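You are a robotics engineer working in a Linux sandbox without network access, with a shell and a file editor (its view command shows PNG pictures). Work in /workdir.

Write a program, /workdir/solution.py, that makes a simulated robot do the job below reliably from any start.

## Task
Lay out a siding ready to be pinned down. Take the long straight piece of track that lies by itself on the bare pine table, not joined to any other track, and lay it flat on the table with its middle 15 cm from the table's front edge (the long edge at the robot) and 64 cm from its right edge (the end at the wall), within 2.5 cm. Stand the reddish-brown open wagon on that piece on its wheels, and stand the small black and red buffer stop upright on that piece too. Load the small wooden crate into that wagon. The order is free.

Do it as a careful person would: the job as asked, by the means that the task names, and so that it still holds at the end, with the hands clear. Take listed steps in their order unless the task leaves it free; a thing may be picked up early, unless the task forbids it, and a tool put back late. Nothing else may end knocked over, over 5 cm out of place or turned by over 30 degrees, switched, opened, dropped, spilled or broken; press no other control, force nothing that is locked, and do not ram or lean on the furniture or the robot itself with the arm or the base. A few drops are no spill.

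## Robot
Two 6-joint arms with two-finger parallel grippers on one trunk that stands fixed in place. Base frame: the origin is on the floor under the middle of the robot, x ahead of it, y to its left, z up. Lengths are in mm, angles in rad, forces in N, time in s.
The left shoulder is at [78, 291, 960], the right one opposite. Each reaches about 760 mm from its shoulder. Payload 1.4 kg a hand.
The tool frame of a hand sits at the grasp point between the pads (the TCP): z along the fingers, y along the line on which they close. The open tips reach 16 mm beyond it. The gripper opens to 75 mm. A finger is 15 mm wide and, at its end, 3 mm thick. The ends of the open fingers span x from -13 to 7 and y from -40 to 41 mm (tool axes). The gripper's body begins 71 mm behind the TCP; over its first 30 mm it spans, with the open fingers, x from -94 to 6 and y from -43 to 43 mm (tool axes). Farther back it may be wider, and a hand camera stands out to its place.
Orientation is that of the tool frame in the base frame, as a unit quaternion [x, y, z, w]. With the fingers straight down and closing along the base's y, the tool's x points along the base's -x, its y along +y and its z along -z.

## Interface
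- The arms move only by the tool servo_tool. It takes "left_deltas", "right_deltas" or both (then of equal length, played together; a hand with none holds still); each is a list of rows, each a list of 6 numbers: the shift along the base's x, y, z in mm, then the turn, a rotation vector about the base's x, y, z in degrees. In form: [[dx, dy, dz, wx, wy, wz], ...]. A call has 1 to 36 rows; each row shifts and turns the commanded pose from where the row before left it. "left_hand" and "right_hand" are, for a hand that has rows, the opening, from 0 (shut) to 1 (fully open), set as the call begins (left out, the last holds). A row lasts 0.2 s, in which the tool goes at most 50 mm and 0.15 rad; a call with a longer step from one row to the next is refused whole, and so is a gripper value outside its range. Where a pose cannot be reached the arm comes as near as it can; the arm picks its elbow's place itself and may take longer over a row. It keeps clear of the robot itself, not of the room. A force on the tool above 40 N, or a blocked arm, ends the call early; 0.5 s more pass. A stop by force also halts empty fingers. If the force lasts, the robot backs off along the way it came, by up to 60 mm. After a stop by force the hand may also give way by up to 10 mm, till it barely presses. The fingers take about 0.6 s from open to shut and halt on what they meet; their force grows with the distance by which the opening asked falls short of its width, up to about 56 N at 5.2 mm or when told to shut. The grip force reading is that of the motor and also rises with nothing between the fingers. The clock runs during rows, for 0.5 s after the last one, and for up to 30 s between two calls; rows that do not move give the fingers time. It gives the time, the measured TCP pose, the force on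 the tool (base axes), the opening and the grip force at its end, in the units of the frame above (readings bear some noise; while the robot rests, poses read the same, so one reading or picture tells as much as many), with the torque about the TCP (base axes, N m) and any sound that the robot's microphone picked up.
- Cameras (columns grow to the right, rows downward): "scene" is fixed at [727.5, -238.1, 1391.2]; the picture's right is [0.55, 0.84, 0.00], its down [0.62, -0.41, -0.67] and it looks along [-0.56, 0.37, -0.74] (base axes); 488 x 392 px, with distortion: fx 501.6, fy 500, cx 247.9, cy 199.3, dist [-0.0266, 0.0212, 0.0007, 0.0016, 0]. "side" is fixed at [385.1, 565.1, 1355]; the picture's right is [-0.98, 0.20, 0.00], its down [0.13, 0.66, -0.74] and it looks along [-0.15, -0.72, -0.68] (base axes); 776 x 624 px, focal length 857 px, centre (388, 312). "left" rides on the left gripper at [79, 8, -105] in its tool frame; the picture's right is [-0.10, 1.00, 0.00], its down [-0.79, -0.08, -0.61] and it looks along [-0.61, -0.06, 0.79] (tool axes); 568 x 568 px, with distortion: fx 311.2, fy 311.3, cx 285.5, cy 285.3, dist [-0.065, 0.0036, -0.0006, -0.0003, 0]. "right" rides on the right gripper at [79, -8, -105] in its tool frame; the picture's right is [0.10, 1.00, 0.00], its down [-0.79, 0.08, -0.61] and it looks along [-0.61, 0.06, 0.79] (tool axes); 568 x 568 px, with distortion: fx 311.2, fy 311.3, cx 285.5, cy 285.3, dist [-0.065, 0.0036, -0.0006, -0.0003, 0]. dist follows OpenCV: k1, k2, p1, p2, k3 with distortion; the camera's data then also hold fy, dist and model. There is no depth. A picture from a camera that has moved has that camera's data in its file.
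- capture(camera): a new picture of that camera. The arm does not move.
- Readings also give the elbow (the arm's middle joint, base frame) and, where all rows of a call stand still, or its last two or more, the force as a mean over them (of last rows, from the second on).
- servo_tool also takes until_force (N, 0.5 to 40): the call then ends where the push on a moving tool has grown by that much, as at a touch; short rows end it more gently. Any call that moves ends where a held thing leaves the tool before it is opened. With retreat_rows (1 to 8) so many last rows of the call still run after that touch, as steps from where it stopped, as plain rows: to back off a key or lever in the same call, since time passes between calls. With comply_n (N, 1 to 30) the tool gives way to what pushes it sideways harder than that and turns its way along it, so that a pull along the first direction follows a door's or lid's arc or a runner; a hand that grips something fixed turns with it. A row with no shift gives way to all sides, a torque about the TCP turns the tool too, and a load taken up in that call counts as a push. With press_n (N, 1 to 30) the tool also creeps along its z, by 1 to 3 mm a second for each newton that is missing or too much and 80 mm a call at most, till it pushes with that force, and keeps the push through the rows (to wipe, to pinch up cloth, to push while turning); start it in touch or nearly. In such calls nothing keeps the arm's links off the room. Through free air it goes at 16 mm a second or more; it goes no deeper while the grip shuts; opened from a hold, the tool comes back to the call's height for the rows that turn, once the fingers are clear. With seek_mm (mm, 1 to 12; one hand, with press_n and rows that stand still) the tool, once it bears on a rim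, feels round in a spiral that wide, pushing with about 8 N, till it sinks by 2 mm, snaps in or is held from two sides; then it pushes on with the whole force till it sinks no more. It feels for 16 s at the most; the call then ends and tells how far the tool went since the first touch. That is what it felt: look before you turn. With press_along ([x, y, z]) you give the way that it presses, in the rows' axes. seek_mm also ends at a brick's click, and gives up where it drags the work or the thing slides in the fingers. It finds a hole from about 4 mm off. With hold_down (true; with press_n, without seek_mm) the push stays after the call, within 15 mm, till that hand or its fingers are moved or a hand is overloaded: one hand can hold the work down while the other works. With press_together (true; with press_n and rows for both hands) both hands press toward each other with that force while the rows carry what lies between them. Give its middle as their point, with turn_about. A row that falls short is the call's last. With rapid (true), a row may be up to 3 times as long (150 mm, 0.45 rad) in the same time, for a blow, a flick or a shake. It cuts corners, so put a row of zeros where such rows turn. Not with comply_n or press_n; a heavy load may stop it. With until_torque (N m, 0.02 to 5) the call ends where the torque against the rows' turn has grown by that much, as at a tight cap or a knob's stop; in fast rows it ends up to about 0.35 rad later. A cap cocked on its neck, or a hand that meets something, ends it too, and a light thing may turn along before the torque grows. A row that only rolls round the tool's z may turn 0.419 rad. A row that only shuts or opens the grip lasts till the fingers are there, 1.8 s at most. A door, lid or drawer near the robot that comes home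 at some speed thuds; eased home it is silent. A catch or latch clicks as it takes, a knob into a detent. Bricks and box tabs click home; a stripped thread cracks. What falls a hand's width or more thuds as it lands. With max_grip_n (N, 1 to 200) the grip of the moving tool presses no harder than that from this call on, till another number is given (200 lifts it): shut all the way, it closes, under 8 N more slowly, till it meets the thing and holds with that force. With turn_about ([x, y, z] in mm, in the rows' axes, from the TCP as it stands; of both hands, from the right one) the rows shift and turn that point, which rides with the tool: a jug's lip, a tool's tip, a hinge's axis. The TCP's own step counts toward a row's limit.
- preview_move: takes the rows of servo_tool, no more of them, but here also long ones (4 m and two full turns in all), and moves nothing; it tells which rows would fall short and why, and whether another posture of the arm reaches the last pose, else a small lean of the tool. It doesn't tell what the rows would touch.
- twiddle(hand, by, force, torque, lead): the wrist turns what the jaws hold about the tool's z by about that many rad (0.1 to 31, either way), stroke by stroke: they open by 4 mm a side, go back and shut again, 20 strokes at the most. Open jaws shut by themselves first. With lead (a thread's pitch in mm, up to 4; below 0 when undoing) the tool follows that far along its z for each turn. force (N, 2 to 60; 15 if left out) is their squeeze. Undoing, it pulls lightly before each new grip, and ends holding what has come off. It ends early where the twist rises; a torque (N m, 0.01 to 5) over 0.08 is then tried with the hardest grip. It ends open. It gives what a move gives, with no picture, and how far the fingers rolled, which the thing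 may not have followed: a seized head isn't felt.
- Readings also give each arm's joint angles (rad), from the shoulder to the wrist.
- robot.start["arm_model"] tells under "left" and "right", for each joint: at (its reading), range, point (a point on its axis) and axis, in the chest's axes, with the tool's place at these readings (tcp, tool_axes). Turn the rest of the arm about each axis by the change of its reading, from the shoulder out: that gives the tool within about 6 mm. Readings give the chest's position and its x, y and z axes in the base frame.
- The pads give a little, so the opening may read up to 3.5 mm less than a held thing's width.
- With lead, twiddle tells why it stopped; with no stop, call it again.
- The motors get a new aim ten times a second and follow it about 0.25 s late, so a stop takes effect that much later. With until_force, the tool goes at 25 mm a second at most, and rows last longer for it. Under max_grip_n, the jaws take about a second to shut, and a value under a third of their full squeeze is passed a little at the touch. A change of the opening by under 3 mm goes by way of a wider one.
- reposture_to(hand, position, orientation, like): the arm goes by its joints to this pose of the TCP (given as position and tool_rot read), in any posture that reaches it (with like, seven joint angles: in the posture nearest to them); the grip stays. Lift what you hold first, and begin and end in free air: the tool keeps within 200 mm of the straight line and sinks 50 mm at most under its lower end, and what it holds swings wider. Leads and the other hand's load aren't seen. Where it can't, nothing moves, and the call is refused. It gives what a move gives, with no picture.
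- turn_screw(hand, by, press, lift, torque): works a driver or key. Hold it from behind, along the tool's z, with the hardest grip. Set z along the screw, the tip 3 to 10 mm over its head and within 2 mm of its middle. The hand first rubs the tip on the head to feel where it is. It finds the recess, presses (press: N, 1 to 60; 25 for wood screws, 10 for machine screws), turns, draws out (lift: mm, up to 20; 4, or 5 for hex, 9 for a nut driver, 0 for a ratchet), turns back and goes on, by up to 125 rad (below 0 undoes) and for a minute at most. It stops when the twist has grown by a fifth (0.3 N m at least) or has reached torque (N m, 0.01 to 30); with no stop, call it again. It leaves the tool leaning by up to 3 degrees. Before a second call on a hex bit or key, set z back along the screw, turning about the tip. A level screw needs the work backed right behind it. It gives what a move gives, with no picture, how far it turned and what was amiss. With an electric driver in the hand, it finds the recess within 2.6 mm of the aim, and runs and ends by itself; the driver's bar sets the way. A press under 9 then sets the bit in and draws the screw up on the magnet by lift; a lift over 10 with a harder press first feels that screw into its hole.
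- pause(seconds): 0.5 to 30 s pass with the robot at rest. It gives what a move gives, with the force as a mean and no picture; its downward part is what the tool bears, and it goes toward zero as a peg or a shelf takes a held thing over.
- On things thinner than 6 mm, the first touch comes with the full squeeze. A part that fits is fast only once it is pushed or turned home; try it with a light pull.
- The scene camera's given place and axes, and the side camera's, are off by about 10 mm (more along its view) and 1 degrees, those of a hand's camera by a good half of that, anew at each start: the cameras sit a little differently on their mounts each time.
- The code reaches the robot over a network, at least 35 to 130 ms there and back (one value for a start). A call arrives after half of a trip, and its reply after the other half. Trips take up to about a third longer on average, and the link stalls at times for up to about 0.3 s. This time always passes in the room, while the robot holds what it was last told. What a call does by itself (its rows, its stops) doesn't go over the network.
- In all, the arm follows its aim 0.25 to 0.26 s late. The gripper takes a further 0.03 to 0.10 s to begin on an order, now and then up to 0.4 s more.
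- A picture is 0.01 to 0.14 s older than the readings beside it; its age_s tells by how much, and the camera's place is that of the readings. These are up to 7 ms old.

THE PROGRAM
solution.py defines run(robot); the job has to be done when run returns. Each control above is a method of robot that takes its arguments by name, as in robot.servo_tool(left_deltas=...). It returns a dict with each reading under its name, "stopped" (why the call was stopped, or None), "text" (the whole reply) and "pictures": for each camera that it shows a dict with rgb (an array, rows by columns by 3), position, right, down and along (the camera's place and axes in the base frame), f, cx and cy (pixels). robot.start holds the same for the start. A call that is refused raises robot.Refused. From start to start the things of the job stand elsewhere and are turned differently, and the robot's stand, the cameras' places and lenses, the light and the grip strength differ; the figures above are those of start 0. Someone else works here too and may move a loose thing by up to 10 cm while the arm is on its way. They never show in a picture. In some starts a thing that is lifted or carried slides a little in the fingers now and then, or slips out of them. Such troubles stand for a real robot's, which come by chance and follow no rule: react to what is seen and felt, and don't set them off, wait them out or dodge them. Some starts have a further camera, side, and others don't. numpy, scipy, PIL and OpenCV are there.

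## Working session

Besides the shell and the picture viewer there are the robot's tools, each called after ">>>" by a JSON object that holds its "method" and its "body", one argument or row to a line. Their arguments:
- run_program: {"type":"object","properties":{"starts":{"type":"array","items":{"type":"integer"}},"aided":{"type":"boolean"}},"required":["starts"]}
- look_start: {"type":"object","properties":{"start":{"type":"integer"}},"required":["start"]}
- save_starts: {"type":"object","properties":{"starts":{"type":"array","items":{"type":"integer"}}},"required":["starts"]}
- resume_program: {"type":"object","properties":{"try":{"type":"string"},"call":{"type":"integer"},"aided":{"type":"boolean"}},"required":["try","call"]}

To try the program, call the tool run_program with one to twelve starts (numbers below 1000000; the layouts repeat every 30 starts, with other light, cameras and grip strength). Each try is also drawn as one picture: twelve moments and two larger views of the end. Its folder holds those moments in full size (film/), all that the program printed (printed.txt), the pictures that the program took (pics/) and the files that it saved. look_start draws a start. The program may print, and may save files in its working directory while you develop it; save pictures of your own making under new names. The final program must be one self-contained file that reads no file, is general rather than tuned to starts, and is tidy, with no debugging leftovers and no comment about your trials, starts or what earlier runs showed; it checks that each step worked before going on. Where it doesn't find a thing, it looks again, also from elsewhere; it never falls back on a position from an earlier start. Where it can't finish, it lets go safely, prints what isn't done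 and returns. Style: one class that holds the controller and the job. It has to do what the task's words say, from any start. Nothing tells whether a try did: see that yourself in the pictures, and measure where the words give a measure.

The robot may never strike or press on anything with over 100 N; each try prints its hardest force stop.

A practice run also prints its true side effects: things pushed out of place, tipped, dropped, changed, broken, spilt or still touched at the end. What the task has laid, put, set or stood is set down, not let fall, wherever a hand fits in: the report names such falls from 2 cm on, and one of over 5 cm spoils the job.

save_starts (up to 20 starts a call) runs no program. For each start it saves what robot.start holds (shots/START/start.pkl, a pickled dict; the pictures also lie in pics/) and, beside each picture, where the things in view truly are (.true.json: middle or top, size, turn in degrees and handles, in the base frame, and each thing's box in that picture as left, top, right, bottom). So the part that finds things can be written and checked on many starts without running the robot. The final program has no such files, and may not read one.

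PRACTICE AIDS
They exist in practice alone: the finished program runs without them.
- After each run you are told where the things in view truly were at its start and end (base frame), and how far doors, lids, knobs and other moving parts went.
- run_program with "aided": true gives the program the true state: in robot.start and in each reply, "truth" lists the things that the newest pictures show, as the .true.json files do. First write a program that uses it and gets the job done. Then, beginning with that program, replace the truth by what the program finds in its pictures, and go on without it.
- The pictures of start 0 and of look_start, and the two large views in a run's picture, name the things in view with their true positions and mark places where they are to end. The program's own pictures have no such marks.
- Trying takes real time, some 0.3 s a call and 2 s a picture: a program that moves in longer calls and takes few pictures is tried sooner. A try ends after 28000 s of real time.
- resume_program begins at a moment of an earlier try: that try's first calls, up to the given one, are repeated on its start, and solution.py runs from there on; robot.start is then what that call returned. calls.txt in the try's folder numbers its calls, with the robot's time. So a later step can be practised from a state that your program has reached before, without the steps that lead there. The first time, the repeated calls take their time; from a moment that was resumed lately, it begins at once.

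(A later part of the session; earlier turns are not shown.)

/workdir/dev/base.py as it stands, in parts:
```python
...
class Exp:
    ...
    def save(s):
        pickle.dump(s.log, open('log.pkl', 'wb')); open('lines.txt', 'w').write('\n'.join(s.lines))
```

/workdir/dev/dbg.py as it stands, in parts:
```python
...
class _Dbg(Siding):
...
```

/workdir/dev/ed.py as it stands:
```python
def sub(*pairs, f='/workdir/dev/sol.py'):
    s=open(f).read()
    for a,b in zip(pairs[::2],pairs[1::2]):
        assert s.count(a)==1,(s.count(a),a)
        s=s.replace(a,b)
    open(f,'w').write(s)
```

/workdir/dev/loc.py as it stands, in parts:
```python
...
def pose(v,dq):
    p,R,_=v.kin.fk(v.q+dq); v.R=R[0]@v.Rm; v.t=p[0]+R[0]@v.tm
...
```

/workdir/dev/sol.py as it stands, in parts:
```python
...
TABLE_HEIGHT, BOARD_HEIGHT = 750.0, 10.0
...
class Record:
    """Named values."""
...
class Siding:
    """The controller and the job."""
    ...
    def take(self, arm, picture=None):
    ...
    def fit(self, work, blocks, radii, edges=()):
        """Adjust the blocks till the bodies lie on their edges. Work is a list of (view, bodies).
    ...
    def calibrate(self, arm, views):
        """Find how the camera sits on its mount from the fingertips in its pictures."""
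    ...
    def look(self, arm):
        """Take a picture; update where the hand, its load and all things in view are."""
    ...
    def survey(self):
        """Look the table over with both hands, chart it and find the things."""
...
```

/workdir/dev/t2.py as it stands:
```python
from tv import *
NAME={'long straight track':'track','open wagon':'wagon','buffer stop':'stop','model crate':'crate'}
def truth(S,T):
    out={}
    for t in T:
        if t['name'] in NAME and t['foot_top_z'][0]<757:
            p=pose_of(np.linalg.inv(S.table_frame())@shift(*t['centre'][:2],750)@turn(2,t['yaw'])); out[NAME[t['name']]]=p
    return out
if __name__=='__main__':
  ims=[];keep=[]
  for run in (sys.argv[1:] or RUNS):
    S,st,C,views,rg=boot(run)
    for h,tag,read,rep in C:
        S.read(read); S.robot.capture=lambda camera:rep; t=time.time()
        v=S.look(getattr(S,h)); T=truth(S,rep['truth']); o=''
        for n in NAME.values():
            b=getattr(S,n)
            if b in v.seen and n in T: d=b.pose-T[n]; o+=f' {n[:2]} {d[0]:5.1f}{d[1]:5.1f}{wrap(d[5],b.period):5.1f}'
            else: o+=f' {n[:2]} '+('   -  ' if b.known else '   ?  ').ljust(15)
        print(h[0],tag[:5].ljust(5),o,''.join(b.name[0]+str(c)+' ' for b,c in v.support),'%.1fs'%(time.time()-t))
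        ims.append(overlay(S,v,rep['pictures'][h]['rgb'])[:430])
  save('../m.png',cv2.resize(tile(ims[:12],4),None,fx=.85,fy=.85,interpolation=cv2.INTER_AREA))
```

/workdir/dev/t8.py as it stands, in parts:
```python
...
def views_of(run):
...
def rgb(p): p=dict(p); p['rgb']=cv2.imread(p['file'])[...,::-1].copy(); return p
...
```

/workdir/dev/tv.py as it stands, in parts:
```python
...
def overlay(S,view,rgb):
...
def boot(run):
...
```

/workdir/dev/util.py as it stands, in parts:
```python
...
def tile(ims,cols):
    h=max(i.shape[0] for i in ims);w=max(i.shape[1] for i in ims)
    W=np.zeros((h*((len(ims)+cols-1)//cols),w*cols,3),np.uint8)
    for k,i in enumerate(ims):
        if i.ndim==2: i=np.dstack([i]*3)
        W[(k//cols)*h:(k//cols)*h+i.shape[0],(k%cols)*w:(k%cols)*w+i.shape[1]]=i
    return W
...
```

```bash
cd /workdir; cat dev/sol.py dev/dbg.py > solution.py; cat >> solution.py <<'E'
def _only(s):
    s.chart=lambda views: len(views)>=8
    s.calibrate=lambda *a:None
    s.survey()
_Dbg.run=_only
E
```

```text
(no output)
```

>>> {"method": "run_program", "body": {
  "starts": [0,1,2,3,4,5,6,7,8,9],
  "aided": true
}}

```text
start 0: the program ran to its end; ended at 51 s after 20 calls; force stops 0; side effects: none; picture: runs/010_start0/film.png
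truly, at the start (base frame, mm): long straight track middle [339.0, 28.0, 752.0], turned -45.0 degrees; open wagon middle [420.0, 113.0, 766.0], turned 142.0 degrees; buffer stop middle [363.0, 188.0, 759.0], turned -77.0 degrees; model crate middle [463.0, -34.0, 758.0], turned 149.0 degrees; brown wagon bed top [420.0, 113.0, 767.0], turned 142.0 degrees; curved track middle [450.0, 341.0, 762.0], turned -22.0 degrees; long straight track middle [185.0, 539.0, 762.0], turned -45.0 degrees
truly, at the end (base frame, mm): long straight track middle [339.0, 28.0, 752.0], turned -45.0 degrees; open wagon middle [420.0, 113.0, 766.0], turned 142.0 degrees; buffer stop middle [363.0, 188.0, 759.0], turned -77.0 degrees; model crate middle [463.0, -34.0, 758.0], turned 149.0 degrees; brown wagon bed top [420.0, 113.0, 767.0], turned 142.0 degrees; rear wheels middle [435.0, 102.0, 756.0], turned to 0.0 degrees (shut 0.0, open 360.0); front wheels middle [405.0, 125.0, 756.0], turned to 0.0 degrees (shut 0.0, open 360.0); long straight track middle [185.0, 539.0, 762.0], turned -45.0 degrees; model locomotive middle [111.0, 613.0, 791.0], turned -45.0 degrees; curved track middle [450.0, 341.0, 762.0], turned -22.0 degrees; track tester middle [718.0, 32.0, 758.0], turned -31.0 degrees; thin-nosed pliers middle [238.0, 730.0, 765.0], turned 17.0 degrees; speed knob middle [747.0, -147.0, 804.0], turned to 0.0 degrees (shut 0.0, open 270.0); pliers handle middle [236.0, 748.0, 765.0], turned to 11.0 degrees (shut 11.0, open 0.0); train controller middle [764.0, -155.0, 773.0], turned -45.0 degrees
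truly, parts that move: speed knob turns from 0 (shut) to 270 (open) degrees: 0 at the start, 0 to 0 on the way, 0 at the end; pliers handle turns from 11 (shut) to 0 (open) degrees: 11 at the start, 11 to 11 on the way, 11 at the end; rear wheels turns from 0 (shut) to 360 (open) degrees: 0 at the start, 0 to 0 on the way, 0 at the end; front wheels turns from 0 (shut) to 360 (open) degrees: 0 at the start, 0 to 0 on the way, 0 at the end
calls 20 pics 8 clock 50.6 cpu 1

start 1: the program ran to its end; ended at 48 s after 20 calls; force stops 0; side effects: none; picture: runs/010_start1/film.png
truly, at the start (base frame, mm): long straight track middle [410.0, -42.0, 752.0], turned -45.0 degrees; table front strip top [124.0, 336.0, 750.0], turned -45.0 degrees; open wagon middle [503.0, -17.0, 766.0], turned 81.0 degrees; buffer stop middle [391.0, 115.0, 759.0], turned 153.0 degrees; model crate middle [593.0, -50.0, 758.0], turned -41.0 degrees; brown wagon bed top [503.0, -17.0, 767.0], turned 81.0 degrees; curved track middle [521.0, 270.0, 762.0], turned -22.0 degrees; long straight track middle [256.0, 468.0, 762.0], turned -45.0 degrees
truly, at the end (base frame, mm): long straight track middle [410.0, -42.0, 752.0], turned -45.0 degrees; table front strip top [124.0, 336.0, 750.0], turned -45.0 degrees; open wagon middle [503.0, -17.0, 766.0], turned 81.0 degrees; buffer stop middle [391.0, 115.0, 759.0], turned 153.0 degrees; model crate middle [593.0, -50.0, 758.0], turned -41.0 degrees; brown wagon bed top [503.0, -17.0, 767.0], turned 81.0 degrees; long straight track middle [256.0, 468.0, 762.0], turned -45.0 degrees; curved track middle [521.0, 270.0, 762.0], turned -22.0 degrees; track tester middle [788.0, -39.0, 758.0], turned -31.0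 degrees
truly, parts that move: speed knob turns from 0 (shut) to 270 (open) degrees: 0 at the start, 0 to 0 on the way, 0 at the end; direction switch turns from -22 (shut) to 22 (open) degrees: -22 at the start, -22 to -22 on the way, -22 at the end
calls 20 pics 8 clock 48.0 cpu 1

start 2: the program ran to its end; ended at 48 s after 20 calls; force stops 0; side effects: none; picture: runs/010_start2/film.png
truly, at the start (base frame, mm): long straight track middle [410.0, -42.0, 752.0], turned -45.0 degrees; open wagon middle [598.0, -7.0, 766.0], turned 10.0 degrees; buffer stop middle [501.0, 100.0, 759.0], turned 85.0 degrees; model crate middle [548.0, -84.0, 758.0], turned -85.0 degrees; brown wagon bed top [598.0, -7.0, 767.0], turned 10.0 degrees; curved track middle [521.0, 270.0, 762.0], turned -22.0 degrees; long straight track middle [256.0, 468.0, 762.0], turned -45.0 degrees; pin hammer middle [748.0, 402.0, 768.0], turned -21.0 degrees
truly, at the end (base frame, mm): long straight track middle [410.0, -42.0, 752.0], turned -45.0 degrees; table front strip top [124.0, 336.0, 750.0], turned -45.0 degrees; open wagon middle [598.0, -7.0, 766.0], turned 10.0 degrees; buffer stop middle [501.0, 100.0, 759.0], turned 85.0 degrees; model crate middle [548.0, -84.0, 758.0], turned -85.0 degrees; brown wagon bed top [598.0, -7.0, 767.0], turned 10.0 degrees; long straight track middle [256.0, 468.0, 762.0], turned -45.0 degrees; model locomotive middle [182.0, 542.0, 791.0], turned -45.0 degrees; thin-nosed pliers middle [309.0, 659.0, 765.0], turned 17.0 degrees; pliers handle middle [307.0, 677.0, 765.0], turned to 11.0 degrees (shut 11.0, open 0.0); curved track middle [521.0, 270.0, 762.0], turned -22.0 degrees; curved track middle [57.0,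 736.0, 762.0], turned -67.0 degrees; track tester middle [788.0, -39.0, 758.0], turned -31.0 degrees
truly, parts that move: pliers handle turns from 11 (shut) to 0 (open) degrees: 11 at the start, 11 to 11 on the way, 11 at the end; speed knob turns from 0 (shut) to 270 (open) degrees: 0 at the start, 0 to 0 on the way, 0 at the end; direction switch turns from -22 (shut) to 22 (open) degrees: -22 at the start, -22 to -22 on the way, -22 at the end
calls 20 pics 8 clock 47.8 cpu 1

start 3: the program ran to its end; ended at 48 s after 20 calls; force stops 0; side effects: none; picture: runs/010_start3/film.png
truly, at the start (base frame, mm): long straight track middle [375.0, -78.0, 752.0], turned -45.0 degrees; open wagon middle [432.0, -5.0, 766.0], turned -31.0 degrees; buffer stop middle [331.0, 45.0, 759.0], turned 108.0 degrees; model crate middle [532.0, -74.0, 758.0], turned -135.0 degrees; brown wagon bed top [432.0, -5.0, 767.0], turned -31.0 degrees; curved track middle [486.0, 235.0, 762.0], turned -22.0 degrees; long straight track middle [221.0, 433.0, 762.0], turned -45.0 degrees
truly, at the end (base frame, mm): long straight track middle [375.0, -78.0, 752.0], turned -45.0 degrees; open wagon middle [432.0, -5.0, 766.0], turned -31.0 degrees; buffer stop middle [331.0, 45.0, 759.0], turned 108.0 degrees; model crate middle [532.0, -74.0, 758.0], turned -135.0 degrees; brown wagon bed top [432.0, -5.0, 767.0], turned -31.0 degrees; long straight track middle [221.0, 433.0, 762.0], turned -45.0 degrees; model locomotive middle [146.0, 507.0, 791.0], turned -45.0 degrees; thin-nosed pliers middle [273.0, 623.0, 765.0], turned 17.0 degrees; pliers handle middle [272.0, 641.0, 765.0], turned to 11.0 degrees (shut 11.0, open 0.0); curved track middle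 [486.0, 235.0, 762.0], turned -22.0 degrees; curved track middle [22.0, 701.0, 762.0], turned -67.0 degrees; pin packet middle [490.0, 687.0, 765.0]; track tester middle [753.0, -74.0, 758.0], turned -31.0 degrees
truly, parts that move: pliers handle turns from 11 (shut) to 0 (open) degrees: 11 at the start, 11 to 11 on the way, 11 at the end; speed knob turns from 0 (shut) to 270 (open) degrees: 0 at the start, 0 to 0 on the way, 0 at the end; direction switch turns from -22 (shut) to 22 (open) degrees: -22 at the start, -22 to -22 on the way, -22 at the end
calls 20 pics 8 clock 47.7 cpu 1

start 4: the program ran to its end; ended at 49 s after 20 calls; force stops 0; side effects: none; picture: runs/010_start4/film.png
truly, at the start (base frame, mm): long straight track middle [339.0, -42.0, 752.0], turned -45.0 degrees; open wagon middle [339.0, 47.0, 766.0], turned -59.0 degrees; buffer stop middle [264.0, 105.0, 759.0], turned -11.0 degrees; model crate middle [431.0, 19.0, 758.0], turned -89.0 degrees; brown wagon bed top [339.0, 47.0, 767.0], turned -59.0 degrees; curved track middle [451.0, 270.0, 762.0], turned -22.0 degrees; long straight track middle [185.0, 468.0, 762.0], turned -45.0 degrees; pin hammer middle [677.0, 402.0, 768.0], turned -21.0 degrees
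truly, at the end (base frame, mm): long straight track middle [339.0, -42.0, 752.0], turned -45.0 degrees; open wagon middle [339.0, 47.0, 766.0], turned -59.0 degrees; buffer stop middle [264.0, 105.0, 759.0], turned -11.0 degrees; model crate middle [431.0, 19.0, 758.0], turned -89.0 degrees; brown wagon bed top [339.0, 47.0, 767.0], turned -59.0 degrees; long straight track middle [185.0, 468.0, 762.0], turned -45.0 degrees; model locomotive middle [111.0, 542.0, 791.0], turned -45.0 degrees; curved track middle [451.0, 270.0, 762.0], turned -22.0 degrees; track tester middle [718.0, -39.0, 758.0], turned -31.0 degrees; pin hammer middle [677.0, 402.0, 768.0], turned -21.0 degrees; pin packet middle [454.0, 722.0, 765.0]; speed knob middle [747.0, -218.0, 804.0], turned to 0.0 degrees (shut 0.0, open 270.0)
truly, parts that move: speed knob turns from 0 (shut) to 270 (open) degrees: 0 at the start, 0 to 0 on the way, 0 at the end; direction switch turns from -22 (shut) to 22 (open) degrees: -22 at the start, -22 to -22 on the way, -22 at the end
calls 20 pics 8 clock 48.7 cpu 1

start 5: the program ran to its end; ended at 49 s after 20 calls; force stops 0; side effects: none; picture: runs/010_start5/film.png
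truly, at the start (base frame, mm): long straight track middle [339.0, -42.0, 752.0], turned -45.0 degrees; open wagon middle [410.0, 51.0, 766.0], turned -77.0 degrees; buffer stop middle [235.0, 192.0, 759.0], turned -163.0 degrees; model crate middle [495.0, -76.0, 758.0], turned -135.0 degrees; brown wagon bed top [410.0, 51.0, 767.0], turned -77.0 degrees; curved track middle [450.0, 270.0, 762.0], turned -22.0 degrees; long straight track middle [185.0, 468.0, 762.0], turned -45.0 degrees
truly, at the end (base frame, mm): long straight track middle [339.0, -42.0, 752.0], turned -45.0 degrees; open wagon middle [410.0, 51.0, 766.0], turned -77.0 degrees; buffer stop middle [235.0, 192.0, 759.0], turned -163.0 degrees; model crate middle [495.0, -76.0, 758.0], turned -135.0 degrees; brown wagon bed top [410.0, 51.0, 767.0], turned -77.0 degrees; long straight track middle [185.0, 468.0, 762.0], turned -45.0 degrees; thin-nosed pliers middle [238.0, 659.0, 765.0], turned 17.0 degrees; pliers handle middle [237.0, 677.0, 765.0], turned to 11.0 degrees (shut 11.0, open 0.0); curved track middle [450.0, 270.0, 762.0], turned -22.0 degrees; track tester middle [718.0, -39.0, 758.0], turned -31.0 degrees; pin hammer middle [677.0, 402.0, 768.0], turned -21.0 degrees; pin packet middle [454.0, 723.0, 765.0]; curved track middle [-14.0, 736.0, 762.0], turned -67.0 degrees
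truly, parts that move: pliers handle turns from 11 (shut) to 0 (open) degrees: 11 at the start, 11 to 11 on the way, 11 at the end; speed knob turns from 0 (shut) to 270 (open) degrees: 0 at the start, 0 to 0 on the way, 0 at the end; direction switch turns from -22 (shut) to 22 (open) degrees: -22 at the start, -22 to -22 on the way, -22 at the end
calls 20 pics 8 clock 48.6 cpu 1

start 6: the program ran to its end; ended at 48 s after 20 calls; force stops 0; side effects: none; picture: runs/010_start6/film.png
truly, at the start (base frame, mm): long straight track middle [339.0, 28.0, 752.0], turned -45.0 degrees; open wagon middle [393.0, 119.0, 766.0], turned -18.0 degrees; buffer stop middle [266.0, 194.0, 759.0], turned -67.0 degrees; model crate middle [442.0, -6.0, 758.0], turned 51.0 degrees; brown wagon bed top [393.0, 119.0, 767.0], turned -18.0 degrees; curved track middle [451.0, 341.0, 762.0], turned -22.0 degrees; track tester middle [718.0, 32.0, 758.0], turned -31.0 degrees; speed knob middle [747.0, -147.0, 804.0], turned to 0.0 degrees (shut 0.0, open 270.0)
truly, at the end (base frame, mm): long straight track middle [339.0, 28.0, 752.0], turned -45.0 degrees; open wagon middle [393.0, 119.0, 766.0], turned -18.0 degrees; buffer stop middle [266.0, 194.0, 759.0], turned -67.0 degrees; model crate middle [442.0, -6.0, 758.0], turned 51.0 degrees; brown wagon bed top [393.0, 119.0, 767.0], turned -18.0 degrees; front wheels middle [411.0, 113.0, 756.0], turned to 0.0 degrees (shut 0.0, open 360.0); rear wheels middle [375.0, 125.0, 756.0], turned to 0.0 degrees (shut 0.0, open 360.0); curved track middle [451.0, 341.0, 762.0], turned -22.0 degrees; track tester middle [718.0, 32.0, 758.0], turned -31.0 degrees; speed knob middle [747.0, -147.0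, 804.0], turned to 0.0 degrees (shut 0.0, open 270.0); train controller middle [764.0, -156.0, 773.0], turned -45.0 degrees; direction switch middle [789.0, -187.0, 812.0], turned to -22.0 degrees (shut -22.0, open 22.0)
truly, parts that move: speed knob turns from 0 (shut) to 270 (open) degrees: 0 at the start, 0 to 0 on the way, 0 at the end; direction switch turns from -22 (shut) to 22 (open) degrees: -22 at the start, -22 to -22 on the way, -22 at the end; front wheels turns from 0 (shut) to 360 (open) degrees: 0 at the start, 0 to 0 on the way, 0 at the end; rear wheels turns from 0 (shut) to 360 (open) degrees: 0 at the start, 0 to 0 on the way, 0 at the end
calls 20 pics 8 clock 48.2 cpu 1

start 7: the program ran to its end; ended at 48 s after 20 calls; force stops 0; side effects: none; picture: runs/010_start7/film.png
truly, at the start (base frame, mm): long straight track middle [375.0, -78.0, 752.0], turned -45.0 degrees; open wagon middle [515.0, -18.0, 766.0], turned -164.0 degrees; buffer stop middle [354.0, 77.0, 759.0], turned -14.0 degrees; model crate middle [504.0, -122.0, 758.0], turned 146.0 degrees; brown wagon bed top [515.0, -18.0, 767.0], turned -164.0 degrees; curved track middle [486.0, 235.0, 762.0], turned -22.0 degrees; rear wheels middle [533.0, -13.0, 756.0], turned to 0.0 degrees (shut 0.0, open 360.0); long straight track middle [221.0, 433.0, 762.0], turned -45.0 degrees
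truly, at the end (base frame, mm): long straight track middle [375.0, -78.0, 752.0], turned -45.0 degrees; open wagon middle [515.0, -18.0, 766.0], turned -164.0 degrees; buffer stop middle [354.0, 77.0, 759.0], turned -14.0 degrees; model crate middle [504.0, -122.0, 758.0], turned 146.0 degrees; brown wagon bed top [515.0, -18.0, 767.0], turned -164.0 degrees; long straight track middle [221.0, 433.0, 762.0], turned -45.0 degrees; rear wheels middle [533.0, -13.0, 756.0], turned to 0.0 degrees (shut 0.0, open 360.0); curved track middle [486.0, 235.0, 762.0], turned -22.0 degrees; track tester middle [753.0, -74.0, 758.0], turned -31.0 degrees
truly, parts that move: rear wheels turns from 0 (shut) to 360 (open) degrees: 0 at the start, 0 to 0 on the way, 0 at the end; speed knob turns from 0 (shut) to 270 (open) degrees: 0 at the start, 0 to 0 on the way, 0 at the end; direction switch turns from -22 (shut) to 22 (open) degrees: -22 at the start, -22 to -22 on the way, -22 at the end
calls 20 pics 8 clock 48.2 cpu 1

start 8: the program ran to its end; ended at 49 s after 20 calls; force stops 0; side effects: none; picture: runs/010_start8/film.png
truly, at the start (base frame, mm): long straight track middle [375.0, -78.0, 752.0], turned -45.0 degrees; open wagon middle [507.0, -12.0, 766.0], turned -136.0 degrees; buffer stop middle [390.0, 57.0, 759.0], turned 39.0 degrees; model crate middle [455.0, -66.0, 758.0], turned 161.0 degrees; brown wagon bed top [507.0, -12.0, 767.0], turned -136.0 degrees; curved track middle [486.0, 235.0, 762.0], turned -22.0 degrees; long straight track middle [221.0, 433.0, 762.0], turned -45.0 degrees; pin hammer middle [712.0, 366.0, 768.0], turned -21.0 degrees; model locomotive middle [146.0, 507.0, 791.0], turned -45.0 degrees
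truly, at the end (base frame, mm): long straight track middle [375.0, -78.0, 752.0], turned -45.0 degrees; open wagon middle [507.0, -12.0, 766.0], turned -136.0 degrees; buffer stop middle [390.0, 57.0, 759.0], turned 39.0 degrees; model crate middle [455.0, -66.0, 758.0], turned 161.0 degrees; brown wagon bed top [507.0, -12.0, 767.0], turned -136.0 degrees; long straight track middle [221.0, 433.0, 762.0], turned -45.0 degrees; model locomotive middle [146.0, 507.0, 791.0], turned -45.0 degrees; thin-nosed pliers middle [273.0, 623.0, 765.0], turned 17.0 degrees; pliers handle middle [272.0, 641.0, 765.0], turned to 11.0 degrees (shut 11.0, open 0.0); curved track middle [486.0, 235.0, 762.0], turned -22.0 degrees; curved track middle [22.0, 701.0, 762.0], turned -67.0 degrees; pin packet middle [490.0, 687.0, 765.0]; track tester middle [753.0, -74.0, 758.0], turned -31.0 degrees; pin hammer middle [712.0, 366.0, 768.0], turned -21.0 degrees
truly, parts that move: pliers handle turns from 11 (shut) to 0 (open) degrees: 11 at the start, 11 to 11 on the way, 11 at the end; speed knob turns from 0 (shut) to 270 (open) degrees: 0 at the start, 0 to 0 on the way, 0 at the end; direction switch turns from -22 (shut) to 22 (open) degrees: -22 at the start, -22 to -22 on the way, -22 at the end
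calls 20 pics 8 clock 49.4 cpu 1

start 9: the program ran to its end; ended at 48 s after 20 calls; force stops 0; side effects: none; picture: runs/010_start9/film.png
truly, at the start (base frame, mm): long straight track middle [375.0, -78.0, 752.0], turned -45.0 degrees; open wagon middle [523.0, -45.0, 766.0], turned 147.0 degrees; buffer stop middle [310.0, 134.0, 759.0], turned 65.0 degrees; model crate middle [566.0, -21.0, 758.0], turned -135.0 degrees; brown wagon bed top [523.0, -45.0, 767.0], turned 147.0 degrees; curved track middle [486.0, 235.0, 762.0], turned -22.0 degrees; track tester middle [753.0, -74.0, 758.0], turned -31.0 degrees; long straight track middle [221.0, 433.0, 762.0], turned -45.0 degrees; speed knob middle [783.0, -253.0, 804.0], turned to 0.0 degrees (shut 0.0, open 270.0)
truly, at the end (base frame, mm): long straight track middle [375.0, -78.0, 752.0], turned -45.0 degrees; open wagon middle [523.0, -45.0, 766.0], turned 147.0 degrees; buffer stop middle [310.0, 134.0, 759.0], turned 65.0 degrees; model crate middle [566.0, -21.0, 758.0], turned -135.0 degrees; brown wagon bed top [523.0, -45.0, 767.0], turned 147.0 degrees; long straight track middle [221.0, 433.0, 762.0], turned -45.0 degrees; model locomotive middle [146.0, 507.0, 791.0], turned -45.0 degrees; curved track middle [486.0, 235.0, 762.0], turned -22.0 degrees; curved track middle [22.0, 701.0, 762.0], turned -67.0 degrees; track tester middle [753.0, -74.0, 758.0], turned -31.0 degrees
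truly, parts that move: speed knob turns from 0 (shut) to 270 (open) degrees: 0 at the start, 0 to 0 on the way, 0 at the end; direction switch turns from -22 (shut) to 22 (open) degrees: -22 at the start, -22 to -22 on the way, -22 at the end; front wheels turns from 0 (shut) to 360 (open) degrees: 0 at the start, 0 to 0 on the way, 0 at the end
calls 20 pics 8 clock 47.8 cpu 1
```

```bash
cd /workdir/dev; cat > t10.py <<'E'
# offline chart test on recorded surveys
from t8 import *
from t2 import truth
def chart(run,sel,dump=None):
    st,V=views_of(run); S=Siding(Record(start=st)); S.table[:]=-45,150; views=[];rg=[]
    for no,cam,read,p,_ in V[sel]:
        S.read(read); p=rgb(p); views.append(S.take(getattr(S,cam),p)); rg.append(p['rgb'])
    for a in S.arms: S.calibrate(a,[v for v in views if v.arm is a])
    t=time.process_time(); ok=S.chart(views)
    tr=[t for t in st['truth'] if t['name'][:4]=='long' and t['centre'][2]<755][0]['centre']
    print(run[4:],ok,'tab %.1f %.0f'%(S.table[0]+45,S.table[1]-((tr[0]+tr[1])*.7071-70)),'seam %.1f board %.1f'%(S.seam.pose[1],S.board.pose[1]),'end %.0f'%(S.right_edge.pose[0]-S.board.pose[0]),'TRACK err %.1f %.1f'%(S.right_edge.pose[0]-S.track.pose[0]-670,S.track.pose[1]-70),''.join(t.name[0] for t in S.things if t.known),S.left.offset,S.right.offset,'%.0fs'%(time.process_time()-t))
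    if dump: save('/workdir/m.png',tile([cv2.resize(overlay(S,v,r),(470,470)) for v,r in zip(views,rg)],4))
if __name__=='__main__':
    if len(sys.argv)>2: chart(sys.argv[1],slice(int(sys.argv[2]),int(sys.argv[2])+4),1)
    else:
        for run in sorted(glob.glob('/workdir/runs/%s_*'%sys.argv[1])):
            for sel in (slice(0,4),slice(4,8)): chart(run.split('/')[-1],sel)
E
timeout 570 python3 t10.py 010
```

```text
start0 False tab -2.4 -15 seam 164.5 board 272.1 end 682 TRACK err 203.0 91.9 tb [-7.  -7.5 -0.2  1.7  1.1  1.2] [ 8.8  6.4 -0.2 -0.6 -4.6 -0.1] 5s
start0 False tab -2.3 -23 seam 163.6 board 271.4 end 579 TRACK err 106.3 89.2 tbc [-10.9 -11.4  -0.3   1.2   1.9   1.2] [13.9  8.9 -4.4 -3.1  2.6 -3.6] 5s
start1 True tab -0.9 10 seam 164.2 board 274.1 end 488 TRACK err 8.3 -0.7 twbc [-1.1  2.4  2.2 -2.6 -1.9  1.2] [ 0.4 -1.8 -0.5 -0.6  2.6 -1.5] 5s
start1 True tab -0.9 11 seam 163.5 board 273.6 end 504 TRACK err 23.4 -1.3 twbc [-1.3  3.   2.2 -2.6 -1.7  1.2] [ 0.9 -2.6 -0.6 -0.5  2.6 -1.6] 5s
start2 True tab 0.3 -3 seam 163.5 board 272.3 end 479 TRACK err -5.1 -1.0 twc [-0.5  2.3 -0.9  0.2  1.7 -0.5] [ 0.2 -2.   3.4 -0.2 -2.5  1.5] 5s
start2 True tab 0.2 -3 seam 163.5 board 272.7 end 478 TRACK err -5.5 -1.2 twc [ 0.6  1.6 -0.6  0.1  1.6 -0.5] [-0.8 -1.5  3.2 -0.3 -2.5  1.4] 5s
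start3 True tab 0.1 2 seam 163.5 board 272.1 end 484 TRACK err 0.5 -1.1 twbc [-1.  -2.1  1.  -1.  -2.1  1.5] [ 1.2  2.   3.1 -1.3 -2.8 -0.5] 5s
start3 True tab 0.5 1 seam 163.7 board 273.1 end 478 TRACK err -3.8 -1.1 twbc [-1.2 -1.3  1.6 -1.1 -2.1  1.8] [ 0.6  1.9  2.7 -0.8 -3.1 -0. ] 5s
start4 True tab 0.0 0 seam 164.0 board 274.0 end 476 TRACK err -7.7 -0.8 twbc [ 0.3  1.5  0.4  0.4 -1.3 -2. ] [ 0.1 -1.9  1.   0.7 -0.3 -2.9] 4s
start4 True tab 0.0 -1 seam 164.2 board 274.7 end 475 TRACK err -8.3 -0.8 twbc [-0.2  2.6  1.   0.3 -1.2 -2. ] [-0.3 -2.1  0.9  0.8 -0.5 -2.9] 4s
start5 True tab -0.4 9 seam 163.7 board 273.4 end 495 TRACK err 13.2 -1.1 twbc [-1.2  1.1  0.6 -1.5 -1.1 -0.8] [ 2.7 -2.7  0.  -4.   1.5  0.5] 4s
start5 True tab -0.3 8 seam 163.0 board 272.3 end 491 TRACK err 6.7 -1.4 twbc [-0.8  1.3  0.  -1.6 -1.1 -0.6] [ 3.2 -3.6 -0.1 -3.7  1.8  1. ] 5s
start6 True tab -0.5 1 seam 164.6 board 274.2 end 488 TRACK err 3.5 0.0 twbc [0.2 5.5 1.1 0.9 0.3 1.9] [-0.6 -5.2  1.4 -0.3 -0.3 -5.4] 4s
start6 True tab -0.4 2 seam 163.2 board 272.9 end 485 TRACK err 2.3 -1.1 twbc [-0.2  5.4  0.1  1.   0.2  2.1] [-0.1 -5.1  1.  -0.4 -0.7 -5.3] 4s
start7 True tab 0.2 3 seam 162.9 board 271.5 end 483 TRACK err -0.8 -1.3 twbc [-0.5 -4.1  1.5 -1.8 -2.9 -0.5] [ 1.5  3.1  2.6 -0.1 -2.1 -0.6] 5s
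start7 True tab 0.3 2 seam 163.0 board 271.8 end 478 TRACK err -6.9 -1.3 twbc [-0.5 -3.8  2.  -2.  -2.7 -0.3] [ 0.4  3.9  2.2  0.  -2.3 -0.5] 5s
start8 True tab -0.5 4 seam 163.1 board 272.3 end 485 TRACK err 1.3 -1.3 twbc [-1.   3.6 -0.4 -1.5  1.6  1.3] [ 0.2 -2.8  1.3 -1.5 -0.1  0.2] 4s
start8 True tab -0.5 4 seam 162.6 board 271.9 end 491 TRACK err 6.7 -1.7 twbc [-0.8  3.6 -0.5 -1.6  1.7  1.3] [ 0.8 -3.5  1.1 -1.4 -0.1  0.3] 4s
start9 True tab -0.3 6 seam 163.5 board 272.8 end 485 TRACK err 0.8 -1.1 twbc [-0.3  1.9  1.9 -1.4 -0.4 -3.4] [-0.5 -1.   0.9 -0.1  0.9  0.3] 5s
start9 True tab -0.1 4 seam 163.4 board 272.8 end 485 TRACK err 1.0 -1.1 twbc [ 0.6  1.2  1.8 -1.5 -0.5 -3.1] [-0.2 -1.5  0.7 -0.2  0.9  0.5] 5s
```

```bash
cd /workdir/dev; python3 t10.py 010_start0 0; cp ../m.png /tmp/a.png; python3 t10.py 010_start1 4; python3 -c "
import cv2,numpy as np
cv2.imwrite('/workdir/m.png',np.vstack([cv2.imread('/tmp/a.png'),cv2.imread('/workdir/m.png')]))"
```

```text
start0 False tab -2.4 -15 seam 164.5 board 272.1 end 682 TRACK err 203.0 91.9 tb [-7.  -7.5 -0.2  1.7  1.1  1.2] [ 8.8  6.4 -0.2 -0.6 -4.6 -0.1] 4s
start1 True tab -0.9 11 seam 163.5 board 273.6 end 504 TRACK err 23.4 -1.3 twbc [-1.3  3.   2.2 -2.6 -1.7  1.2] [ 0.9 -2.6 -0.6 -0.5  2.6 -1.6] 4s
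```

View /workdir/m.png

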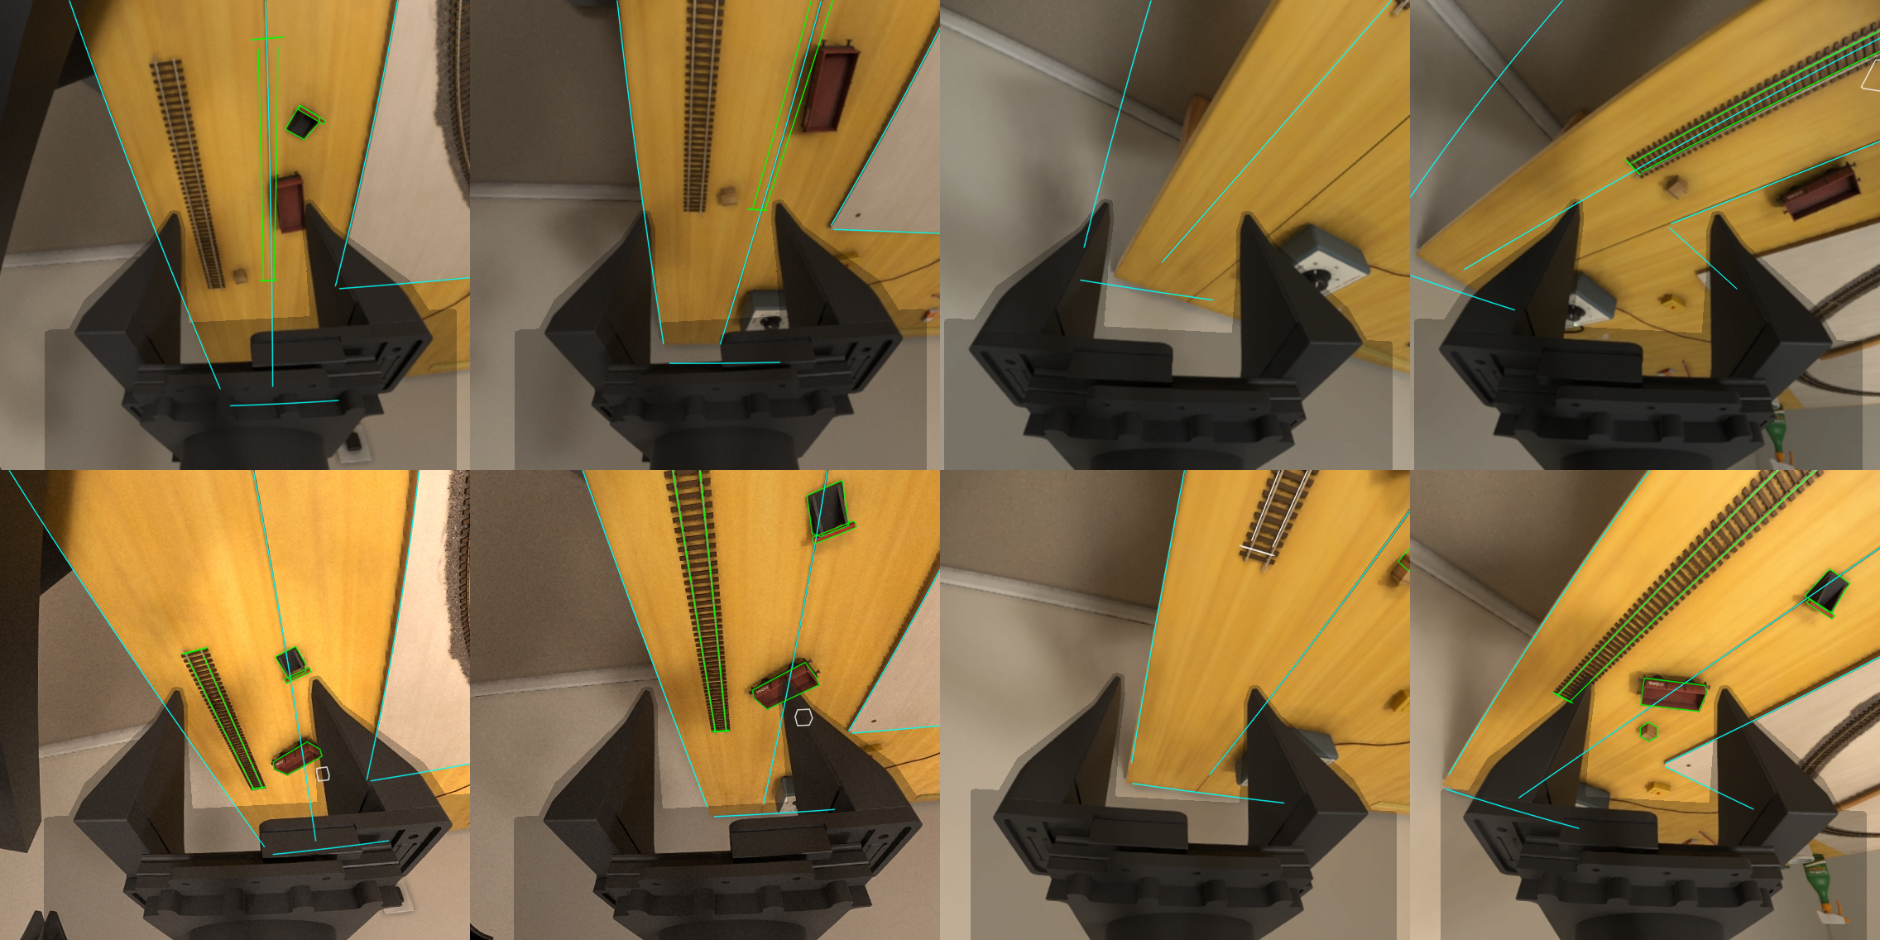

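```bash
cd /workdir/dev; python3 - <<'E'
from ed import sub
sub('''            if body is self.front and view.eye[1] < 3:
                continue
            to_camera, edges = self.to_camera(view, body), list(body.lines)
''','''            to_camera, edges = self.to_camera(view, body), list(body.lines)
            if body is self.front and view.eye[1] < 0:
                edges = [(a - [0, 0, TOP_THICKNESS], b - [0, 0, TOP_THICKNESS], kind) for a, b, kind in edges]
''','TABLE_HEIGHT, BOARD_HEIGHT = 750.0, 10.0','TABLE_HEIGHT, TOP_THICKNESS, BOARD_HEIGHT = 750.0, 28.0, 10.0',
'''marks + [thing for thing in things if thing in view.seen])
''','''marks + [thing for thing in things if thing.known])
''')
E
cat > t11.py <<'E'
# table thickness from views taken from outside
from t8 import *
import sol
from t2 import truth
for run in RUNS[1:]:
    S,st,C,views,rg=boot(run)
    for h,tag,read,rep in C:
        S.read(read); S.robot.capture=lambda camera:rep; S.front.known=False
        v=S.look(getattr(S,h))
        if v.eye[1]<-25:
            S.front.pose[2]=0; sup=S.fit([(v,[S.front])],[(S.front.pose,0,np.eye(6)[2]*30)],(10,4,3)); print('  eye',v.eye,'thick %.1f'%(28-S.front.pose[2]),[c for _,c in sup],[(b.name[0],c) for b,c in v.support]); S.front.pose[2]=0
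E
timeout 280 python3 t11.py | cut -c1-150 | grep eye;  timeout 280 python3 t10.py 010
```

```text
  eye [ 380.5 -151.4  356.8] thick 31.0 [84] [('p', 64), ('b', 34), ('b', 30), ('t', 177), ('w', 49), ('c', 12)]
  eye [340.1 -66.1 330.7] thick 9.7 [125] [('p', 86), ('b', 23), ('b', 16), ('r', 33), ('t', 140), ('w', 66), ('c', 18)]
  eye [ 469.4 -189.6  326.7] thick 29.9 [130] [('p', 91), ('b', 39), ('r', 14), ('t', 146), ('c', 13)]
  eye [ 379.8 -156.6  343.7] thick 32.8 [82] [('p', 87), ('b', 20), ('b', 33), ('t', 165), ('w', 40), ('c', 16)]
  eye [341.5 -72.4 321.3] thick 13.1 [116] [('p', 114), ('b', 21), ('r', 39), ('t', 128), ('w', 41), ('c', 20)]
  eye [ 466.7 -192.8  317.9] thick 31.1 [122] [('p', 82), ('b', 29), ('r', 26), ('t', 140), ('w', 18), ('c', 7)]
  eye [ 385.3 -112.3  343. ] thick 31.5 [79] [('p', 96), ('b', 22), ('b', 22), ('t', 153), ('c', 18)]
  eye [348.1 -26.5 320.5] thick 21.5 [118] [('p', 132), ('b', 14), ('r', 50), ('t', 93), ('c', 22)]
  eye [ 478.  -134.6  319.3] thick 31.6 [141] [('p', 95), ('b', 28), ('r', 22), ('t', 136), ('c', 8)]
  eye [ 381.  -156.3  352.4] thick 30.4 [99] [('p', 68), ('b', 13), ('b', 14), ('r', 13), ('t', 115), ('w', 51)]
  eye [342.1 -69.2 326.2] thick 10.9 [120] [('p', 81), ('r', 36), ('w', 65)]
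  eye [ 469.8 -192.1  322.3] thick 29.8 [149] [('p', 92), ('b', 28), ('r', 31), ('t', 115)]
  eye [392.  -91.8 346.9] thick 18.7 [11] [('p', 114), ('b', 21), ('b', 17), ('t', 146), ('c', 11)]
  eye [ 468.7 -133.7  316.7] thick 28.0 [135] [('p', 96), ('b', 31), ('r', 22), ('t', 142)]
  eye [ 376.3 -101.5  344.9] thick 25.2 [47] [('p', 92), ('b', 48), ('b', 37), ('t', 179), ('w', 56), ('c', 17)]
  eye [ 462.9 -144.5  315.7] thick 30.4 [135] [('p', 91), ('b', 53), ('b', 15), ('r', 17), ('t', 177), ('w', 28), ('c', 11)]
  eye [ 384.1 -109.6  342. ] thick 32.8 [76] [('p', 99), ('b', 32), ('b', 30), ('r', 21), ('t', 168), ('w', 52), ('c', 15)]
  eye [ 475.  -143.4  313.6] thick 31.5 [128] [('p', 109), ('b', 41), ('b', 18), ('r', 25), ('t', 146), ('b', 25), ('c', 12)]
  eye [371.1 -93.6 340.1] thick 35.4 [82] [('p', 114), ('b', 19), ('t', 135), ('c', 18)]
  eye [ 452.3 -126.2  317. ] thick 31.1 [93] [('p', 96), ('b', 29), ('r', 28), ('t', 123), ('w', 35), ('b', 33), ('c', 14)]
start0 True tab -0.7 6 seam 163.5 board 272.0 end 558 TRACK err 74.4 -0.9 twbc [-0.6 15.8 -1.3  2.3  0.5  2.9] [ -1.2 -14.    2.8  -6.1   5.5   3.5] 5s
start0 True tab -1.1 8 seam 163.3 board 272.1 end 575 TRACK err 91.1 -1.0 twbc [ 0.8 16.1 -0.9  2.2  0.9  2.5] [ -2.1 -14.7  -0.3  -6.2   5.2   3.1] 6s
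start1 True tab -0.3 8 seam 163.4 board 272.5 end 490 TRACK err 7.1 -1.1 twbc [-1.4  2.2  1.2 -2.8 -1.8  1.7] [ 0.  -0.7  1.4 -0.6  2.9 -0.8] 6s
start1 True tab -0.6 10 seam 163.4 board 273.2 end 484 TRACK err 2.0 -1.1 twbc [-1.7  3.4  1.9 -2.7 -1.7  1.5] [-0.8 -0.8 -0.5 -0.1  2.7 -1. ] 6s
start2 True tab 0.3 -2 seam 163.2 board 272.1 end 486 TRACK err 3.1 -1.4 twc [-0.8  2.6 -1.1  0.3  1.6 -0.5] [-0.4 -1.5  4.4 -0.4 -2.5  1.4] 6s
start2 True tab 0.2 -3 seam 163.5 board 272.8 end 481 TRACK err -1.6 -1.1 twc [ 0.2  2.3 -0.6  0.1  1.6 -0.5] [-0.3 -2.2  2.8 -0.2 -2.7  1.4] 5s
start3 True tab 0.3 2 seam 162.6 board 270.9 end 487 TRACK err 3.7 -1.7 twbc [-1.4 -2.2 -0.1 -1.  -2.2  1.6] [ 1.2  2.4  5.1 -1.6 -2.5 -0.4] 6s
start3 True tab 0.3 2 seam 163.3 board 272.6 end 478 TRACK err -3.1 -1.4 twbc [-1.4 -1.2  1.2 -1.  -2.1  1.6] [ 1.1  1.4  2.7 -1.  -3.1 -0.3] 6s
start4 True tab 0.2 0 seam 163.1 board 272.8 end 486 TRACK err 3.2 -1.5 twbc [-0.1  1.5 -0.7  0.5 -1.4 -1.9] [-0.2 -1.1  3.2  0.3 -0.3 -2.9] 6s
start4 True tab 0.1 -0 seam 163.7 board 274.0 end 481 TRACK err -2.0 -1.3 twbc [-0.1  2.2  0.5  0.3 -1.3 -2. ] [-0.2 -1.9  2.2  0.5 -0.5 -3. ] 6s
start5 True tab -0.1 8 seam 163.6 board 273.1 end 490 TRACK err 6.2 -1.1 twbc [-1.8  1.8  0.5 -1.6 -1.1 -0.5] [ 1.  -1.   1.1 -3.8  1.7  1. ] 5s
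start5 True tab -0.3 8 seam 162.9 board 271.9 end 486 TRACK err -0.3 -1.3 twbc [-1.1  1.7 -0.2 -1.7 -1.  -0.6] [ 1.  -1.7 -0.7 -3.6  1.7  1. ] 6s
start6 True tab -0.1 1 seam 162.6 board 271.4 end 491 TRACK err 6.3 -1.4 twbc [-0.5  4.9 -1.6  1.1 -0.1  2.4] [ 0.1 -4.4  4.6 -0.7  0.2 -4.9] 6s
start6 True tab -0.2 1 seam 163.3 board 272.7 end 487 TRACK err 2.3 -1.0 twbc [-0.2  5.4  0.1  0.9  0.3  2.3] [-0.3 -4.9  2.4 -0.5 -0.5 -5. ] 6s
start7 True tab 0.2 3 seam 163.2 board 272.2 end 483 TRACK err -0.5 -1.2 twbc [-0.9 -3.4  2.  -1.7 -2.9 -0.5] [ 1.4  2.9  2.9  0.  -2.1 -0.6] 6s
start7 True tab 0.3 2 seam 163.2 board 272.2 end 483 TRACK err -1.1 -1.2 twbc [-0.9 -3.1  2.3 -1.9 -2.7 -0.3] [ 1.5  2.6  2.4  0.1 -2.3 -0.5] 6s
start8 True tab -0.1 3 seam 162.8 board 271.9 end 487 TRACK err 3.4 -1.6 twbc [-1.1  3.3 -0.7 -1.5  1.5  1.7] [ 0.6 -2.7  2.9 -1.5 -0.1  0.7] 6s
start8 True tab -0.3 3 seam 162.9 board 272.4 end 482 TRACK err -2.4 -1.4 twbc [-1.2  4.2 -0.1 -1.6  1.8  1.5] [ 0.3 -3.3  0.6 -1.  -0.3  0.6] 6s
start9 True tab -0.3 5 seam 163.8 board 273.4 end 485 TRACK err 1.9 -0.8 twbc [-0.4  2.1  2.4 -1.3 -0.4 -3.4] [-0.4 -1.2  1.2 -0.1  0.8  0.3] 6s
start9 True tab -0.0 3 seam 163.6 board 273.2 end 485 TRACK err 1.5 -1.0 twbc [ 0.3  1.5  2.1 -1.5 -0.5 -3.1] [-0.3 -1.5  1.  -0.1  0.9  0.6] 7s
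```

```bash
cd /workdir/dev; python3 - <<'E'
from ed import sub
sub('''            if body is self.front and view.eye[1] < 0:
                edges = [(a - [0, 0, TOP_THICKNESS], b - [0, 0, TOP_THICKNESS], kind) for a, b, kind in edges]
''','''            if body is self.front and view.eye[1] < 0:
                down = [0, 0, TOP_THICKNESS]
                edges = [(a - down, b - down, kind) for a, b, kind in edges if radius > 7]
''','750.0, 28.0, 10.0','750.0, 30.0, 10.0',
'''            if not edges:
                edges = [(corners[i]''','''            if not body.lines:
                edges = [(corners[i]''')
E
python3 t10.py 010_start0 0; cp ../m.png /tmp/a.png; python3 t10.py 010_start0 4; python3 -c "
import cv2,numpy as np
cv2.imwrite('/workdir/m.png',np.vstack([cv2.imread('/tmp/a.png'),cv2.imread('/workdir/m.png')]))"
```

```text
start0 True tab -2.0 10 seam 165.2 board 274.0 end 525 TRACK err 42.3 0.3 twbc [ 3.2 14.1  0.5  2.   0.8  1.6] [ -4.7 -12.6  -1.2  -6.1   5.3   1.2] 6s
start0 True tab -1.1 7 seam 163.9 board 272.9 end 572 TRACK err 89.2 -0.6 twbc [ 1.9 14.7 -0.4  2.2  0.9  2.5] [ -0.3 -16.4  -4.2  -5.9   4.5   3.1] 6s
```

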